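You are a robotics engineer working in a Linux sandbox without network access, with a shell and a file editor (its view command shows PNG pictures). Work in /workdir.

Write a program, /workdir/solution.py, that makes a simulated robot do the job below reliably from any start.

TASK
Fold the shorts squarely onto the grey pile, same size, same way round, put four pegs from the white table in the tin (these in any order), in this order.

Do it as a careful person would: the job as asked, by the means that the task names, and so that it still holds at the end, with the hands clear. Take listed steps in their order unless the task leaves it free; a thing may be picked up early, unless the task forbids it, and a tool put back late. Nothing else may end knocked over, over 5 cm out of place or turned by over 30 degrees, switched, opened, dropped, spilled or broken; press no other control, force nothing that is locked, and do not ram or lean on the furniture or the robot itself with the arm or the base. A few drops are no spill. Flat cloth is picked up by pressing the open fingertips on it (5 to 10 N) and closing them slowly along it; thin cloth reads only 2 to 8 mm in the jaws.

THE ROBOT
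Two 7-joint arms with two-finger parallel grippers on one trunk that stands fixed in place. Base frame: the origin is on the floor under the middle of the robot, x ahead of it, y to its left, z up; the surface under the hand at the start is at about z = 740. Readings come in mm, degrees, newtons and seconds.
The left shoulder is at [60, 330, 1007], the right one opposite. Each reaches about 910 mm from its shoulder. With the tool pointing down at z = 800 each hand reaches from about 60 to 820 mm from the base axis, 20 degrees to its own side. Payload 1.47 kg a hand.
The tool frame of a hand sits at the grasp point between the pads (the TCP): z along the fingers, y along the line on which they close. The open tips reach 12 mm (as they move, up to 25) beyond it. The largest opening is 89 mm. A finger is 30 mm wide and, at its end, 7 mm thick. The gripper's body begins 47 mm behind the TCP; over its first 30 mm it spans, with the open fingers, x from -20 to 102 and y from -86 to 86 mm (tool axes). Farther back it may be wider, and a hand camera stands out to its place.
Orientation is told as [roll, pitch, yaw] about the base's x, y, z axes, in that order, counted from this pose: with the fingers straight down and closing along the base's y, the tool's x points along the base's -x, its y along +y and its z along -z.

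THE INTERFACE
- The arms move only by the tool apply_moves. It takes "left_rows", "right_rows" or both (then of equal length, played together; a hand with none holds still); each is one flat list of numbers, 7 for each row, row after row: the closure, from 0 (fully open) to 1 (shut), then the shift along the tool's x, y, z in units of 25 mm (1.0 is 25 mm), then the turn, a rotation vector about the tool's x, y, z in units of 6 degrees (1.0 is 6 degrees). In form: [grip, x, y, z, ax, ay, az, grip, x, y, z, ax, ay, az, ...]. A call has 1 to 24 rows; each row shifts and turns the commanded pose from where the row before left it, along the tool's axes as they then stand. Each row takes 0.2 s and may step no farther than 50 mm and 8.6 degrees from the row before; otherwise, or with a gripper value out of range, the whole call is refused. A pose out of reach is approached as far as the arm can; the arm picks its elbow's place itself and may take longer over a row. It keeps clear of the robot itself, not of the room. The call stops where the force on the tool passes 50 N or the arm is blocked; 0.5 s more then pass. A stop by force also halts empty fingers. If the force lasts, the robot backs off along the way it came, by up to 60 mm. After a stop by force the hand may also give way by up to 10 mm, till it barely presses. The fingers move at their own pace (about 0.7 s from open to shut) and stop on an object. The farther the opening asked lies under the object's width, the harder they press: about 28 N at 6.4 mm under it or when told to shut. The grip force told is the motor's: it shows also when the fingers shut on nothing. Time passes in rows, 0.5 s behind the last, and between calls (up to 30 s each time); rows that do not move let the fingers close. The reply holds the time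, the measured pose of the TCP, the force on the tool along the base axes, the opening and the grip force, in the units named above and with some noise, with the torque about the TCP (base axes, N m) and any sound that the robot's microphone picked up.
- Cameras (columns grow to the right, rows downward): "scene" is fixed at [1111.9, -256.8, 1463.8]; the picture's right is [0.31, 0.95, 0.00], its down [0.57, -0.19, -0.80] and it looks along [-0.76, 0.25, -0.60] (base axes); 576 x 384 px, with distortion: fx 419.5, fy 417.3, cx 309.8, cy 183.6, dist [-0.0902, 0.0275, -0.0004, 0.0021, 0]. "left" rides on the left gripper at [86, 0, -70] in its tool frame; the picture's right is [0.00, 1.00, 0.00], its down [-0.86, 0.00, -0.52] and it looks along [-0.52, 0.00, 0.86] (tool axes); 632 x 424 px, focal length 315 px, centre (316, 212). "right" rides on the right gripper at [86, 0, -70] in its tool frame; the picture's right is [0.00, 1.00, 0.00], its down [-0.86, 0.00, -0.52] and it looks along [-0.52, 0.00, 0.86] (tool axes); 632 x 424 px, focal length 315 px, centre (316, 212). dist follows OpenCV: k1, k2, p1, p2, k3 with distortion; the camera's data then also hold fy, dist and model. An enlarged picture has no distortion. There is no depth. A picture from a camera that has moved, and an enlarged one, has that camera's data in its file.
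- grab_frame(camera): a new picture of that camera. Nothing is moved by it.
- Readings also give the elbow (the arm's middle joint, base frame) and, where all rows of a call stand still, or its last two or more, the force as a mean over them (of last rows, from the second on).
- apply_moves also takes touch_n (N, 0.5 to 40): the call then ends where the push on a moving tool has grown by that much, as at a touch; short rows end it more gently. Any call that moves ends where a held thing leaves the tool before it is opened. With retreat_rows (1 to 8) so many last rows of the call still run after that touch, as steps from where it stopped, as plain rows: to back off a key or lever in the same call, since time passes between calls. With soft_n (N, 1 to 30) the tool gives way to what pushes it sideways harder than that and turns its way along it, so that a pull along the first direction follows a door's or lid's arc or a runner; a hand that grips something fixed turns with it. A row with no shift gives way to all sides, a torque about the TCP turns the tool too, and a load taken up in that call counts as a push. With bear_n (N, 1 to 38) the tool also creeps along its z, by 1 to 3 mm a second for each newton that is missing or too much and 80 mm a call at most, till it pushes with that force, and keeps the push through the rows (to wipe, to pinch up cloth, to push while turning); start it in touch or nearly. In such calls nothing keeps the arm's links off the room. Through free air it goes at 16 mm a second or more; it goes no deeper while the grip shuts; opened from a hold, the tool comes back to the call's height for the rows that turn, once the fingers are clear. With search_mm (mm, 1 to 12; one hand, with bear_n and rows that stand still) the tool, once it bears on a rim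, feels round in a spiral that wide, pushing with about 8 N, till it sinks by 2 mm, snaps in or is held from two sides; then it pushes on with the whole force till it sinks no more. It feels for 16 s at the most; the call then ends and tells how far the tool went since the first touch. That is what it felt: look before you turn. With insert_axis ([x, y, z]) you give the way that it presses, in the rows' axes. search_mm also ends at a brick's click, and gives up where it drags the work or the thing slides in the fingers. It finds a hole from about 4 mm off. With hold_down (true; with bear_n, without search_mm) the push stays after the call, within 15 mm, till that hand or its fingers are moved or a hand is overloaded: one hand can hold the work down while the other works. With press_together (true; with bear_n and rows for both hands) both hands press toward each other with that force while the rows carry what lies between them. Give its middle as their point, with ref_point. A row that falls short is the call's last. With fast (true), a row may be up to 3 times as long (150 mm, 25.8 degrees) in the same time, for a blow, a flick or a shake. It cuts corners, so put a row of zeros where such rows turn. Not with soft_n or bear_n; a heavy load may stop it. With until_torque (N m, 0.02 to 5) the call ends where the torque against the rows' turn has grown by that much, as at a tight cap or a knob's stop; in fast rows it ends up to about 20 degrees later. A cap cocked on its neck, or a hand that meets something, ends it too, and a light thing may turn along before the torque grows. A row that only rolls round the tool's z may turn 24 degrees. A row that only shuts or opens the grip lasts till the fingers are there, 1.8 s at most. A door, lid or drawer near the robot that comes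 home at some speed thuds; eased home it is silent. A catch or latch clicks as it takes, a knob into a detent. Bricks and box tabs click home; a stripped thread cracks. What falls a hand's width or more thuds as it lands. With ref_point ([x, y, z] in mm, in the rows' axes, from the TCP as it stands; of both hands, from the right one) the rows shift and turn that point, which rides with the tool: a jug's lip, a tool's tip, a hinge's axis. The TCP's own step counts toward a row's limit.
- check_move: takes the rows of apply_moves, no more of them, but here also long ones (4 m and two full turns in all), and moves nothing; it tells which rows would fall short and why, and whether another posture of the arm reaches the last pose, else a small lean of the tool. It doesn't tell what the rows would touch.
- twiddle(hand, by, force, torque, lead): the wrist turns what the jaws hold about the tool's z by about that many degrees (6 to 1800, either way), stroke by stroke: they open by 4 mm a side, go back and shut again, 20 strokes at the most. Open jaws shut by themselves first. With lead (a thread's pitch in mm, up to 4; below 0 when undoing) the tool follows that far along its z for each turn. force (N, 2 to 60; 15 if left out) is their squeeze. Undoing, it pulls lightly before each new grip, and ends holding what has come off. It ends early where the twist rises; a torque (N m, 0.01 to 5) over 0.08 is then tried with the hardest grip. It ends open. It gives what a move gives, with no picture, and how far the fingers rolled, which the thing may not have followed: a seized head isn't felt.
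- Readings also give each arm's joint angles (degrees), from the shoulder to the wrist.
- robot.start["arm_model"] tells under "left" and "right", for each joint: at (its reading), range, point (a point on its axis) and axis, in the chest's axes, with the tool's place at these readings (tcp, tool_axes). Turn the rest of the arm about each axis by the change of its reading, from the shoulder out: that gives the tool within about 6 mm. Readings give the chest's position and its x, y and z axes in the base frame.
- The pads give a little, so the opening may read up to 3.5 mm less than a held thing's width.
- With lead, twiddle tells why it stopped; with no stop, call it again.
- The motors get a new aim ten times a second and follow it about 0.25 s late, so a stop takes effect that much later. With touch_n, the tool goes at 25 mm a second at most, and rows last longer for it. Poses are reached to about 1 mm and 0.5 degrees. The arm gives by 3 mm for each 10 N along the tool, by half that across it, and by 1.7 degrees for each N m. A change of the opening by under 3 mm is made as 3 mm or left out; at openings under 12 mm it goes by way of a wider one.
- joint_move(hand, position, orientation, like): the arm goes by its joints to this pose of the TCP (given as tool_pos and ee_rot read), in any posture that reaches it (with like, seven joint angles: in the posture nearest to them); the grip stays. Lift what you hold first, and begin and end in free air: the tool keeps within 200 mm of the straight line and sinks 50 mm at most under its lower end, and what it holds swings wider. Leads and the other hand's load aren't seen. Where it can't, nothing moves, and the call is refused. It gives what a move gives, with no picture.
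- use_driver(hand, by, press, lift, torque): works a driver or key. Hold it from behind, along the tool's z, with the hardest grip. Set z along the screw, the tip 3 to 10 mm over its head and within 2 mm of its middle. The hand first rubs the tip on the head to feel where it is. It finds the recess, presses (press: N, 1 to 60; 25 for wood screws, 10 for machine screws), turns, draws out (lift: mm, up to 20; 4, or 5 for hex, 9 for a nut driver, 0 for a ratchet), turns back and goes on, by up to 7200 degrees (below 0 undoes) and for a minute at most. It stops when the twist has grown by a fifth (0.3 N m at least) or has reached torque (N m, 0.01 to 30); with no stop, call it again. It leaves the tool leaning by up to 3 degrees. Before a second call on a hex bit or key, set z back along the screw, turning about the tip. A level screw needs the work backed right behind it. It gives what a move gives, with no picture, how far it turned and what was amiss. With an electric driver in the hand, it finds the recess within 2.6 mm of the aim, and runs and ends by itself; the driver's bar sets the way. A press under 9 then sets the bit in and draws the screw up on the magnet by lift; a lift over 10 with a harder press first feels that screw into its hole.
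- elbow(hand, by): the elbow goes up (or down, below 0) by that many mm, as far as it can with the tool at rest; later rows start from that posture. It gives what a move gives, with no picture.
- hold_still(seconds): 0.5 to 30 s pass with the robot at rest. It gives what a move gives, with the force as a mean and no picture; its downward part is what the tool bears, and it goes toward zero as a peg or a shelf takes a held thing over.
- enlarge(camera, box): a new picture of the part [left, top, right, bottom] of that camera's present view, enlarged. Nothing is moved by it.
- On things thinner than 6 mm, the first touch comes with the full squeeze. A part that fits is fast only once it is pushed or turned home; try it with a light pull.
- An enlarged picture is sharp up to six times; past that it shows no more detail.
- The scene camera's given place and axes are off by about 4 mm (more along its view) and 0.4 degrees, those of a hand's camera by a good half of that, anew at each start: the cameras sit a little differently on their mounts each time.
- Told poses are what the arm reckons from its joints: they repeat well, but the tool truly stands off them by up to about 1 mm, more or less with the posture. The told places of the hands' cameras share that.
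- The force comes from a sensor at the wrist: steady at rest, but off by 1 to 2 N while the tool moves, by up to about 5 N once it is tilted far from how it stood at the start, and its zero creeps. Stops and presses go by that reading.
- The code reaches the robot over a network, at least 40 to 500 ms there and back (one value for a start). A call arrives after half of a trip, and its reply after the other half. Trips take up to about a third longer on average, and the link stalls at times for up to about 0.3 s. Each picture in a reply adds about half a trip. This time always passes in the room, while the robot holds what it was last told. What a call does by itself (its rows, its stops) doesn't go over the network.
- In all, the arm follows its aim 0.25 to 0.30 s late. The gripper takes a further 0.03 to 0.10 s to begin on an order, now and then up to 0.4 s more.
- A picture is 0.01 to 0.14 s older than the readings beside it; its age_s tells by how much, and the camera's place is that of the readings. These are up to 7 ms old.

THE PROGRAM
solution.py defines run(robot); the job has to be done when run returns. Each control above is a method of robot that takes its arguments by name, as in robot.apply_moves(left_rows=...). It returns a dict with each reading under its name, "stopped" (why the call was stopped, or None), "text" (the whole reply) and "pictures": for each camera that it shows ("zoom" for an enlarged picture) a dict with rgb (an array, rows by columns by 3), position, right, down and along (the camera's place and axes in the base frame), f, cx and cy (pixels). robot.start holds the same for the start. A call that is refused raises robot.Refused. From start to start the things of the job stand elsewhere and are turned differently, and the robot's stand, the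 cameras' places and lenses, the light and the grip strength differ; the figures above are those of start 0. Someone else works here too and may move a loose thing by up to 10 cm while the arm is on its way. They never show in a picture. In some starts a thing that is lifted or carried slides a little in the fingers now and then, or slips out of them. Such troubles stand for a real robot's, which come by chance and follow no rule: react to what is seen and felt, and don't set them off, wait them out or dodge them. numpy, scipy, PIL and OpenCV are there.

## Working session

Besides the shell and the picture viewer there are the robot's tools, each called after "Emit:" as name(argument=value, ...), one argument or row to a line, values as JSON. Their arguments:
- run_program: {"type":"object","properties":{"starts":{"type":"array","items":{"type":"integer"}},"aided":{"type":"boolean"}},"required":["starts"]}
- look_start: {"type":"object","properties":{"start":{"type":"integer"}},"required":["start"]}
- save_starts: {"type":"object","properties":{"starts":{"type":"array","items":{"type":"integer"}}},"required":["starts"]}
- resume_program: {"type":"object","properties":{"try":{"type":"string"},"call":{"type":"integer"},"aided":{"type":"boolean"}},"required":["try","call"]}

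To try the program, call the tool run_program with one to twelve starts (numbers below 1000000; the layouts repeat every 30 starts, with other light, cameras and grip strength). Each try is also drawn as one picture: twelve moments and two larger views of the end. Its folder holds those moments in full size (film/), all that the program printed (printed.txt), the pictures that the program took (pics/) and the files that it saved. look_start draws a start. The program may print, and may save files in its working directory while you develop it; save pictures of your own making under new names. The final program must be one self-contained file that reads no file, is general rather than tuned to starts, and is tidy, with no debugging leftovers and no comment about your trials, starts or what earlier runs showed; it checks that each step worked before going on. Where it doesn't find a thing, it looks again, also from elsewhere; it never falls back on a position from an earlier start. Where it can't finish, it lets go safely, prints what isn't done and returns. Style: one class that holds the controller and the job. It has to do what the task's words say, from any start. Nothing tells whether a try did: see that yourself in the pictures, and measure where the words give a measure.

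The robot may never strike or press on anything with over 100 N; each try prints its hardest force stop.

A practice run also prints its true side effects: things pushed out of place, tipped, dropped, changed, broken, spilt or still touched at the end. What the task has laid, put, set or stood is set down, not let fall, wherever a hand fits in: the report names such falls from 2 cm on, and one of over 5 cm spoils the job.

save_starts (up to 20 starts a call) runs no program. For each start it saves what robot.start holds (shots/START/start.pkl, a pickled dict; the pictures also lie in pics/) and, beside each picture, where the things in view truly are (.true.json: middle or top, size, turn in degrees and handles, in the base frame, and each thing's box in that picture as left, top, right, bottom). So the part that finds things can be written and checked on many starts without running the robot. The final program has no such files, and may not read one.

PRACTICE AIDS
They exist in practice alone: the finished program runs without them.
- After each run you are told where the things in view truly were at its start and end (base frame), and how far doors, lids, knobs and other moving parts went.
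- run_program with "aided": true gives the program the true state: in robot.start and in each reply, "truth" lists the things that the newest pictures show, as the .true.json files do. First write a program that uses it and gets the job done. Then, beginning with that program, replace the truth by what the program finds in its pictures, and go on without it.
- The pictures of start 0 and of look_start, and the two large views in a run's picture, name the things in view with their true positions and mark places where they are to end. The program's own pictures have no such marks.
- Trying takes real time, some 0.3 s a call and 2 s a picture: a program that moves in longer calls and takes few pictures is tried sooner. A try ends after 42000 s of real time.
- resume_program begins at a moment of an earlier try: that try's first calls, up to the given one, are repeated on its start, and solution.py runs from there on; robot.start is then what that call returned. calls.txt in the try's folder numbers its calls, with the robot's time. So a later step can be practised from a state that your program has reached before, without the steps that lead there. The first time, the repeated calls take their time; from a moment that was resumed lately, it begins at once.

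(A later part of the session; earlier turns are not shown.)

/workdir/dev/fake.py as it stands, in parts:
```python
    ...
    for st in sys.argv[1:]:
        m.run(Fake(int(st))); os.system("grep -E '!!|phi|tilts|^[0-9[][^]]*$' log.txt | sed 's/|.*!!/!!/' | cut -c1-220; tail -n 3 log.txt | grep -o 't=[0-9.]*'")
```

Emit:
run_program(
  starts=[2,32,62,92,122,152,3,33,63,93,123,153],
  aided=true,
)

```text
start 2: the program ran to its end; ended at 65 s after 35 calls; force stops 0; side effects: none; picture: runs/014_start2/film.png
truly, at the start (base frame, mm): blue shorts middle [513.0, 70.0, 742.0], its own corners (two of the hem, then the upper outer ends) [[275.0, 388.0, 745.0], [275.0, -247.0, 746.0], [755.0, -129.0, 746.0], [754.0, 265.0, 750.0]], the middle of its top edge [755.0, 70.0, 742.0], 100% lying open; peg middle [294.0, 421.0, 748.0], turned 174.0 degrees; peg tin top [583.0, 462.0, 744.0], turned -173.0 degrees; peg middle [314.0, -371.0, 748.0], turned -177.0 degrees; peg middle [302.0, -287.0, 748.0], turned -1.0 degrees; peg middle [454.0, 421.0, 748.0], turned 144.0 degrees; tin middle [583.0, 462.0, 762.0], turned -173.0 degrees; folded grey shorts middle [516.0, -395.0, 765.0], turned -89.0 degrees; folded grey shorts middle [522.0, -389.0, 749.0], turned -91.0 degrees
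truly, at the end (base frame, mm): blue shorts middle [510.0, -86.0, 745.0], its own corners (two of the hem, then the upper outer ends) [[297.0, -267.0, 757.0], [275.0, -258.0, 742.0], [751.0, -130.0, 742.0], [746.0, -141.0, 751.0]], the middle of its top edge [744.0, 50.0, 763.0], 51% lying open; peg middle [294.0, 421.0, 748.0], turned 174.0 degrees; peg tin top [583.0, 462.0, 744.0], turned -173.0 degrees; peg middle [314.0, -371.0, 748.0], turned -177.0 degrees; peg middle [302.0, -287.0, 748.0], turned -1.0 degrees; peg middle [454.0, 421.0, 748.0], turned 144.0 degrees; folded grey shorts middle [520.0, -406.0, 764.0], turned -87.0 degrees; folded grey shorts middle [525.0, -400.0, 748.0], turned -90.0 degrees

start 32: the program ran to its end; ended at 72 s after 35 calls; force stops 0; side effects: none; picture: runs/014_start32/film.png
truly, at the start (base frame, mm): blue shorts middle [513.0, 70.0, 742.0], its own corners (two of the hem, then the upper outer ends) [[275.0, 388.0, 745.0], [275.0, -248.0, 746.0], [755.0, -129.0, 746.0], [754.0, 265.0, 750.0]], the middle of its top edge [755.0, 70.0, 742.0], 100% lying open; peg middle [294.0, 421.0, 748.0], turned 174.0 degrees; peg tin top [583.0, 462.0, 744.0], turned -173.0 degrees; peg middle [314.0, -371.0, 748.0], turned -177.0 degrees; peg middle [302.0, -287.0, 748.0], turned -1.0 degrees; peg middle [454.0, 421.0, 748.0], turned 144.0 degrees; tin middle [583.0, 462.0, 762.0], turned -173.0 degrees
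truly, at the end (base frame, mm): blue shorts middle [510.0, -84.0, 745.0], its own corners (two of the hem, then the upper outer ends) [[302.0, -253.0, 764.0], [276.0, -262.0, 743.0], [753.0, -130.0, 742.0], [745.0, -142.0, 752.0]], the middle of its top edge [744.0, 50.0, 763.0], 51% lying open; peg tin top [583.0, 462.0, 744.0], turned -173.0 degrees; peg middle [314.0, -371.0, 748.0], turned -177.0 degrees; peg middle [302.0, -287.0, 748.0], turned -1.0 degrees; peg middle [454.0, 421.0, 748.0], turned 144.0 degrees; folded grey shorts middle [520.0, -407.0, 764.0], turned -87.0 degrees; folded grey shorts middle [526.0, -401.0, 748.0], turned -90.0 degrees
truly, parts that move: kitchen scale tare button slides from 0 (shut) to 2 (open) mm: -0 at the start, -0 to -0 on the way, -0 at the end

start 62: the program ran to its end; ended at 81 s after 35 calls; force stops 0; side effects: none; picture: runs/014_start62/film.png
truly, at the start (base frame, mm): blue shorts middle [513.0, 70.0, 742.0], its own corners (two of the hem, then the upper outer ends) [[275.0, 388.0, 745.0], [275.0, -247.0, 746.0], [755.0, -129.0, 746.0], [754.0, 265.0, 750.0]], the middle of its top edge [755.0, 70.0, 742.0], 100% lying open; peg middle [294.0, 421.0, 748.0], turned 174.0 degrees; peg tin top [583.0, 462.0, 744.0], turned -173.0 degrees; peg middle [314.0, -371.0, 748.0], turned -177.0 degrees; peg middle [302.0, -287.0, 748.0], turned -1.0 degrees; peg middle [454.0, 421.0, 748.0], turned 144.0 degrees; tin middle [583.0, 462.0, 762.0], turned -173.0 degrees
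truly, at the end (base frame, mm): blue shorts middle [515.0, -72.0, 745.0], its own corners (two of the hem, then the upper outer ends) [[289.0, -229.0, 762.0], [275.0, -246.0, 743.0], [754.0, -127.0, 743.0], [748.0, -131.0, 756.0]], the middle of its top edge [753.0, 61.0, 758.0], 51% lying open; peg middle [294.0, 421.0, 748.0], turned 174.0 degrees; peg tin top [583.0, 462.0, 744.0], turned -173.0 degrees; peg middle [314.0, -371.0, 748.0], turned -177.0 degrees; peg middle [302.0, -287.0, 748.0], turned -1.0 degrees; peg middle [454.0, 421.0, 748.0], turned 144.0 degrees; folded grey shorts middle [518.0, -402.0, 764.0], turned -87.0 degrees; folded grey shorts middle [523.0, -395.0, 748.0], turned -90.0 degrees
truly, parts that move: kitchen scale tare button slides from 0 (shut) to 2 (open) mm: -0 at the start, -0 to -0 on the way, -0 at the end; kettle switch turns from 0 (shut) to 14 (open) degrees: -0 at the start, -0 to -0 on the way, -0 at the end

start 92: the program ran to its end; ended at 78 s after 35 calls; force stops 0; side effects: none; picture: runs/014_start92/film.png
truly, at the start (base frame, mm): blue shorts middle [513.0, 70.0, 742.0], its own corners (two of the hem, then the upper outer ends) [[275.0, 388.0, 745.0], [275.0, -248.0, 746.0], [755.0, -129.0, 746.0], [754.0, 265.0, 750.0]], the middle of its top edge [755.0, 70.0, 742.0], 100% lying open; peg middle [294.0, 421.0, 748.0], turned 174.0 degrees; peg tin top [583.0, 462.0, 744.0], turned -173.0 degrees; peg middle [314.0, -371.0, 748.0], turned -177.0 degrees; peg middle [302.0, -287.0, 748.0], turned -1.0 degrees; peg middle [454.0, 421.0, 748.0], turned 144.0 degrees; tin middle [583.0, 462.0, 762.0], turned -173.0 degrees; folded grey shorts middle [516.0, -395.0, 765.0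], turned -89.0 degrees; folded grey shorts middle [522.0, -389.0, 749.0], turned -91.0 degrees
truly, at the end (base frame, mm): blue shorts middle [512.0, -86.0, 745.0], its own corners (two of the hem, then the upper outer ends) [[292.0, -270.0, 753.0], [275.0, -246.0, 742.0], [754.0, -127.0, 743.0], [746.0, -159.0, 749.0]], the middle of its top edge [751.0, 32.0, 769.0], 53% lying open; peg middle [294.0, 421.0, 748.0], turned 174.0 degrees; peg tin top [583.0, 462.0, 744.0], turned -173.0 degrees; peg middle [314.0, -371.0, 748.0], turned -177.0 degrees; peg middle [302.0, -287.0, 748.0], turned -1.0 degrees; peg middle [454.0, 421.0, 748.0], turned 144.0 degrees; folded grey shorts middle [521.0, -407.0, 764.0], turned -86.0 degrees; folded grey shorts middle [526.0, -401.0, 748.0], turned -89.0 degrees

start 122: the program ran to its end; ended at 71 s after 35 calls; force stops 0; side effects: none; picture: runs/014_start122/film.png
truly, at the start (base frame, mm): blue shorts middle [513.0, 70.0, 742.0], its own corners (two of the hem, then the upper outer ends) [[275.0, 388.0, 745.0], [275.0, -247.0, 746.0], [755.0, -129.0, 746.0], [754.0, 265.0, 750.0]], the middle of its top edge [755.0, 70.0, 742.0], 100% lying open; peg middle [294.0, 421.0, 748.0], turned 174.0 degrees; peg tin top [583.0, 462.0, 744.0], turned -173.0 degrees; peg middle [314.0, -371.0, 748.0], turned -177.0 degrees; peg middle [302.0, -287.0, 748.0], turned -1.0 degrees; peg middle [454.0, 421.0, 748.0], turned 144.0 degrees; tin middle [583.0, 462.0, 762.0], turned -173.0 degrees; folded grey shorts middle [516.0, -395.0, 765.0], turned -89.0 degrees; folded grey shorts middle [522.0, -389.0, 749.0], turned -91.0 degrees
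truly, at the end (base frame, mm): blue shorts middle [510.0, -93.0, 746.0], its own corners (two of the hem, then the upper outer ends) [[315.0, -281.0, 752.0], [275.0, -256.0, 742.0], [751.0, -126.0, 742.0], [746.0, -151.0, 750.0]], the middle of its top edge [742.0, 38.0, 769.0], 52% lying open; peg middle [294.0, 421.0, 748.0], turned 174.0 degrees; peg tin top [583.0, 462.0, 744.0], turned -173.0 degrees; peg middle [314.0, -371.0, 748.0], turned -177.0 degrees; peg middle [300.0, -292.0, 748.0], turned 5.0 degrees; peg middle [454.0, 421.0, 748.0], turned 144.0 degrees; folded grey shorts middle [520.0, -406.0, 764.0], turned -87.0 degrees; folded grey shorts middle [525.0, -399.0, 748.0], turned -90.0 degrees
truly, parts that move: kitchen scale tare button slides from 0 (shut) to 2 (open) mm: -0 at the start, -0 to -0 on the way, -0 at the end

start 152: the program ran to its end; ended at 87 s after 45 calls; force stops 0; side effects: none; picture: runs/014_start152/film.png
truly, at the start (base frame, mm): blue shorts middle [513.0, 70.0, 742.0], its own corners (two of the hem, then the upper outer ends) [[275.0, 388.0, 745.0], [275.0, -247.0, 746.0], [755.0, -129.0, 746.0], [754.0, 265.0, 750.0]], the middle of its top edge [755.0, 70.0, 742.0], 100% lying open; peg middle [294.0, 421.0, 748.0], turned 174.0 degrees; peg tin top [583.0, 462.0, 744.0], turned -173.0 degrees; peg middle [314.0, -371.0, 748.0], turned -177.0 degrees; peg middle [302.0, -287.0, 748.0], turned -1.0 degrees; peg middle [454.0, 421.0, 748.0], turned 144.0 degrees; folded grey shorts middle [516.0, -395.0, 765.0], turned -89.0 degrees; folded grey shorts middle [522.0, -389.0, 749.0], turned -91.0 degrees; tin middle [583.0, 462.0, 762.0], turned -173.0 degrees
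truly, at the end (base frame, mm): blue shorts middle [510.0, -88.0, 746.0], its own corners (two of the hem, then the upper outer ends) [[302.0, -268.0, 763.0], [276.0, -261.0, 742.0], [751.0, -130.0, 742.0], [749.0, -138.0, 755.0]], the middle of its top edge [741.0, 51.0, 765.0], 52% lying open; peg middle [294.0, 421.0, 748.0], turned 174.0 degrees; peg tin top [583.0, 462.0, 744.0], turned -173.0 degrees; peg middle [314.0, -371.0, 748.0], turned -177.0 degrees; peg middle [302.0, -287.0, 748.0], turned -1.0 degrees; peg middle [454.0, 421.0, 748.0], turned 144.0 degrees; folded grey shorts middle [522.0, -410.0, 764.0], turned -87.0 degrees; folded grey shorts middle [527.0, -403.0, 748.0], turned -90.0 degrees
truly, parts that move: kitchen scale tare button slides from 0 (shut) to 2 (open) mm: -0 at the start, -0 to -0 on the way, -0 at the end

start 3: the program ran to its end; ended at 72 s after 35 calls; force stops 0; side effects: none; picture: runs/014_start3/film.png
truly, at the start (base frame, mm): blue shorts middle [513.0, 120.0, 742.0], its own corners (two of the hem, then the upper outer ends) [[275.0, 438.0, 745.0], [275.0, -197.0, 746.0], [755.0, -78.0, 746.0], [754.0, 315.0, 750.0]], the middle of its top edge [755.0, 120.0, 742.0], 100% lying open; peg middle [318.0, -242.0, 748.0], turned 10.0 degrees; peg tin top [678.0, 527.0, 744.0], turned 179.0 degrees; peg middle [273.0, -476.0, 748.0], turned 142.0 degrees; peg middle [398.0, 469.0, 748.0], turned -155.0 degrees; peg middle [280.0, 513.0, 748.0], turned -78.0 degrees; folded grey shorts middle [516.0, -345.0, 765.0], turned -89.0 degrees; folded grey shorts middle [522.0, -339.0, 749.0], turned -91.0 degrees; tin middle [678.0, 527.0, 762.0], turned 179.0 degrees
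truly, at the end (base frame, mm): blue shorts middle [504.0, -32.0, 745.0], its own corners (two of the hem, then the upper outer ends) [[264.0, -204.0, 752.0], [275.0, -197.0, 741.0], [752.0, -75.0, 744.0], [730.0, -113.0, 750.0]], the middle of its top edge [746.0, 81.0, 767.0], 52% lying open; peg middle [318.0, -242.0, 748.0], turned 10.0 degrees; peg tin top [678.0, 527.0, 744.0], turned 179.0 degrees; peg middle [273.0, -476.0, 748.0], turned 142.0 degrees; peg middle [398.0, 469.0, 748.0], turned -155.0 degrees; peg middle [280.0, 513.0, 748.0], turned -78.0 degrees; folded grey shorts middle [516.0, -345.0, 764.0], turned -89.0 degrees; folded grey shorts middle [522.0, -339.0, 748.0], turned -91.0 degrees
truly, parts that move: kitchen scale tare button slides from 0 (shut) to 2 (open) mm: -0 at the start, -0 to -0 on the way, -0 at the end; kettle switch turns from 0 (shut) to 14 (open) degrees: -0 at the start, -0 to -0 on the way, -0 at the end

start 33: the program ran to its end; ended at 73 s after 35 calls; force stops 0; side effects: none; picture: runs/014_start33/film.png
truly, at the start (base frame, mm): blue shorts middle [513.0, 120.0, 742.0], its own corners (two of the hem, then the upper outer ends) [[275.0, 438.0, 745.0], [275.0, -197.0, 746.0], [755.0, -79.0, 746.0], [754.0, 315.0, 750.0]], the middle of its top edge [755.0, 120.0, 742.0], 100% lying open; peg middle [318.0, -242.0, 748.0], turned 10.0 degrees; peg tin top [678.0, 527.0, 744.0], turned 179.0 degrees; peg middle [273.0, -476.0, 748.0], turned 142.0 degrees; peg middle [398.0, 469.0, 748.0], turned -155.0 degrees; peg middle [281.0, 513.0, 748.0], turned -78.0 degrees; tin middle [678.0, 527.0, 762.0], turned 179.0 degrees; folded grey shorts middle [516.0, -345.0, 765.0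], turned -89.0 degrees; folded grey shorts middle [522.0, -339.0, 749.0], turned -91.0 degrees
truly, at the end (base frame, mm): blue shorts middle [505.0, -40.0, 746.0], its own corners (two of the hem, then the upper outer ends) [[293.0, -216.0, 773.0], [275.0, -202.0, 742.0], [750.0, -74.0, 743.0], [736.0, -111.0, 750.0]], the middle of its top edge [741.0, 83.0, 768.0], 51% lying open; peg middle [318.0, -242.0, 748.0], turned 10.0 degrees; peg tin top [678.0, 527.0, 744.0], turned 179.0 degrees; peg middle [273.0, -476.0, 748.0], turned 142.0 degrees; peg middle [398.0, 469.0, 748.0], turned -155.0 degrees; peg middle [281.0, 513.0, 748.0], turned -78.0 degrees; folded grey shorts middle [520.0, -355.0, 764.0], turned -87.0 degrees; folded grey shorts middle [524.0, -348.0, 748.0], turned -90.0 degrees
truly, parts that move: kitchen scale tare button slides from 0 (shut) to 2 (open) mm: -0 at the start, -0 to -0 on the way, -0 at the end

start 63: the program ran to its end; ended at 83 s after 35 calls; force stops 0; side effects: none; picture: runs/014_start63/film.png
truly, at the start (base frame, mm): blue shorts middle [513.0, 120.0, 742.0], its own corners (two of the hem, then the upper outer ends) [[275.0, 438.0, 745.0], [275.0, -197.0, 746.0], [755.0, -79.0, 746.0], [754.0, 315.0, 750.0]], the middle of its top edge [755.0, 120.0, 742.0], 100% lying open; peg middle [318.0, -242.0, 748.0], turned 10.0 degrees; peg tin top [678.0, 527.0, 744.0], turned 179.0 degrees; peg middle [273.0, -476.0, 748.0], turned 142.0 degrees; peg middle [398.0, 469.0, 748.0], turned -155.0 degrees; peg middle [281.0, 513.0, 748.0], turned -78.0 degrees; folded grey shorts middle [516.0, -345.0, 765.0], turned -89.0 degrees; folded grey shorts middle [522.0, -339.0, 749.0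], turned -91.0 degrees
truly, at the end (base frame, mm): blue shorts middle [511.0, -29.0, 745.0], its own corners (two of the hem, then the upper outer ends) [[294.0, -161.0, 776.0], [275.0, -207.0, 743.0], [752.0, -79.0, 743.0], [747.0, -75.0, 759.0]], the middle of its top edge [745.0, 114.0, 754.0], 50% lying open; peg middle [318.0, -242.0, 748.0], turned 10.0 degrees; peg tin top [678.0, 527.0, 744.0], turned 179.0 degrees; peg middle [273.0, -476.0, 748.0], turned 142.0 degrees; peg middle [398.0, 469.0, 748.0], turned -155.0 degrees; peg middle [281.0, 513.0, 748.0], turned -78.0 degrees; folded grey shorts middle [521.0, -358.0, 764.0], turned -87.0 degrees; folded grey shorts middle [526.0, -352.0, 748.0], turned -90.0 degrees

start 93: the program ran to its end; ended at 71 s after 35 calls; force stops 0; side effects: none; picture: runs/014_start93/film.png
truly, at the start (base frame, mm): blue shorts middle [513.0, 120.0, 742.0], its own corners (two of the hem, then the upper outer ends) [[275.0, 438.0, 745.0], [275.0, -197.0, 746.0], [755.0, -79.0, 746.0], [754.0, 315.0, 750.0]], the middle of its top edge [755.0, 120.0, 742.0], 100% lying open; peg middle [318.0, -242.0, 748.0], turned 10.0 degrees; peg tin top [678.0, 527.0, 744.0], turned 179.0 degrees; peg middle [273.0, -476.0, 748.0], turned 142.0 degrees; peg middle [398.0, 469.0, 748.0], turned -155.0 degrees; peg middle [281.0, 513.0, 748.0], turned -78.0 degrees; folded grey shorts middle [516.0, -345.0, 765.0], turned -89.0 degrees; tin middle [678.0, 527.0, 762.0], turned 179.0 degrees; folded grey shorts middle [522.0, -339.0, 749.0], turned -91.0 degrees
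truly, at the end (base frame, mm): blue shorts middle [514.0, -32.0, 745.0], its own corners (two of the hem, then the upper outer ends) [[302.0, -220.0, 761.0], [277.0, -198.0, 742.0], [754.0, -75.0, 742.0], [754.0, -89.0, 752.0]], the middle of its top edge [750.0, 103.0, 766.0], 52% lying open; peg middle [318.0, -242.0, 748.0], turned 10.0 degrees; peg tin top [678.0, 527.0, 744.0], turned 179.0 degrees; peg middle [273.0, -476.0, 748.0], turned 142.0 degrees; peg middle [398.0, 469.0, 748.0], turned -155.0 degrees; peg middle [281.0, 513.0, 748.0], turned -78.0 degrees; folded grey shorts middle [524.0, -359.0, 764.0], turned -87.0 degrees; folded grey shorts middle [530.0, -352.0, 748.0], turned -90.0 degrees
truly, parts that move: kitchen scale tare button slides from 0 (shut) to 2 (open) mm: -0 at the start, -0 to -0 on the way, -0 at the end

start 123: the program ran to its end; ended at 89 s after 35 calls; force stops 0; side effects: none; picture: runs/014_start123/film.png
truly, at the start (base frame, mm): blue shorts middle [513.0, 120.0, 742.0], its own corners (two of the hem, then the upper outer ends) [[275.0, 438.0, 745.0], [275.0, -197.0, 746.0], [755.0, -78.0, 746.0], [754.0, 315.0, 750.0]], the middle of its top edge [755.0, 120.0, 742.0], 100% lying open; peg middle [318.0, -242.0, 748.0], turned 10.0 degrees; peg tin top [678.0, 527.0, 744.0], turned 179.0 degrees; peg middle [273.0, -476.0, 748.0], turned 142.0 degrees; peg middle [398.0, 469.0, 748.0], turned -155.0 degrees; peg middle [280.0, 513.0, 748.0], turned -78.0 degrees; folded grey shorts middle [516.0, -345.0, 765.0], turned -89.0 degrees; folded grey shorts middle [522.0, -339.0, 749.0], turned -91.0 degrees
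truly, at the end (base frame, mm): blue shorts middle [521.0, -98.0, 747.0], its own corners (two of the hem, then the upper outer ends) [[346.0, -253.0, 755.0], [282.0, -238.0, 742.0], [751.0, -162.0, 742.0], [744.0, -185.0, 750.0]], the middle of its top edge [765.0, 9.0, 766.0], 48% lying open; peg middle [319.0, -262.0, 748.0], turned -17.0 degrees; peg tin top [678.0, 527.0, 744.0], turned 179.0 degrees; peg middle [273.0, -476.0, 748.0], turned 142.0 degrees; peg middle [398.0, 469.0, 748.0], turned -155.0 degrees; peg middle [280.0, 513.0, 748.0], turned -78.0 degrees; folded grey shorts middle [523.0, -367.0, 764.0], turned -85.0 degrees; folded grey shorts middle [527.0, -359.0, 748.0], turned -88.0 degrees
truly, parts that move: kitchen scale tare button slides from 0 (shut) to 2 (open) mm: -0 at the start, -0 to -0 on the way, -0 at the end

start 153: the program ran to its end; ended at 78 s after 35 calls; force stops 0; side effects: none; picture: runs/014_start153/film.png
truly, at the start (base frame, mm): blue shorts middle [513.0, 120.0, 742.0], its own corners (two of the hem, then the upper outer ends) [[275.0, 438.0, 745.0], [275.0, -197.0, 746.0], [755.0, -79.0, 746.0], [754.0, 315.0, 750.0]], the middle of its top edge [755.0, 120.0, 742.0], 100% lying open; peg middle [318.0, -242.0, 748.0], turned 10.0 degrees; peg tin top [678.0, 527.0, 744.0], turned 179.0 degrees; peg middle [273.0, -476.0, 748.0], turned 142.0 degrees; peg middle [398.0, 469.0, 748.0], turned -155.0 degrees; peg middle [281.0, 513.0, 748.0], turned -78.0 degrees; tin middle [678.0, 527.0, 762.0], turned 179.0 degrees
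truly, at the end (base frame, mm): blue shorts middle [511.0, -28.0, 745.0], its own corners (two of the hem, then the upper outer ends) [[279.0, -206.0, 744.0], [274.0, -201.0, 742.0], [753.0, -78.0, 742.0], [750.0, -86.0, 753.0]], the middle of its top edge [749.0, 106.0, 760.0], 51% lying open; peg middle [318.0, -242.0, 748.0], turned 10.0 degrees; peg tin top [678.0, 527.0, 744.0], turned 179.0 degrees; peg middle [273.0, -476.0, 748.0], turned 142.0 degrees; peg middle [398.0, 469.0, 748.0], turned -155.0 degrees; peg middle [281.0, 513.0, 748.0], turned -78.0 degrees; folded grey shorts middle [520.0, -354.0, 764.0], turned -87.0 degrees; folded grey shorts middle [525.0, -347.0, 748.0], turned -90.0 degrees
truly, parts that move: kitchen scale tare button slides from 0 (shut) to 2 (open) mm: -0 at the start, -0 to -0 on the way, -0 at the end
```

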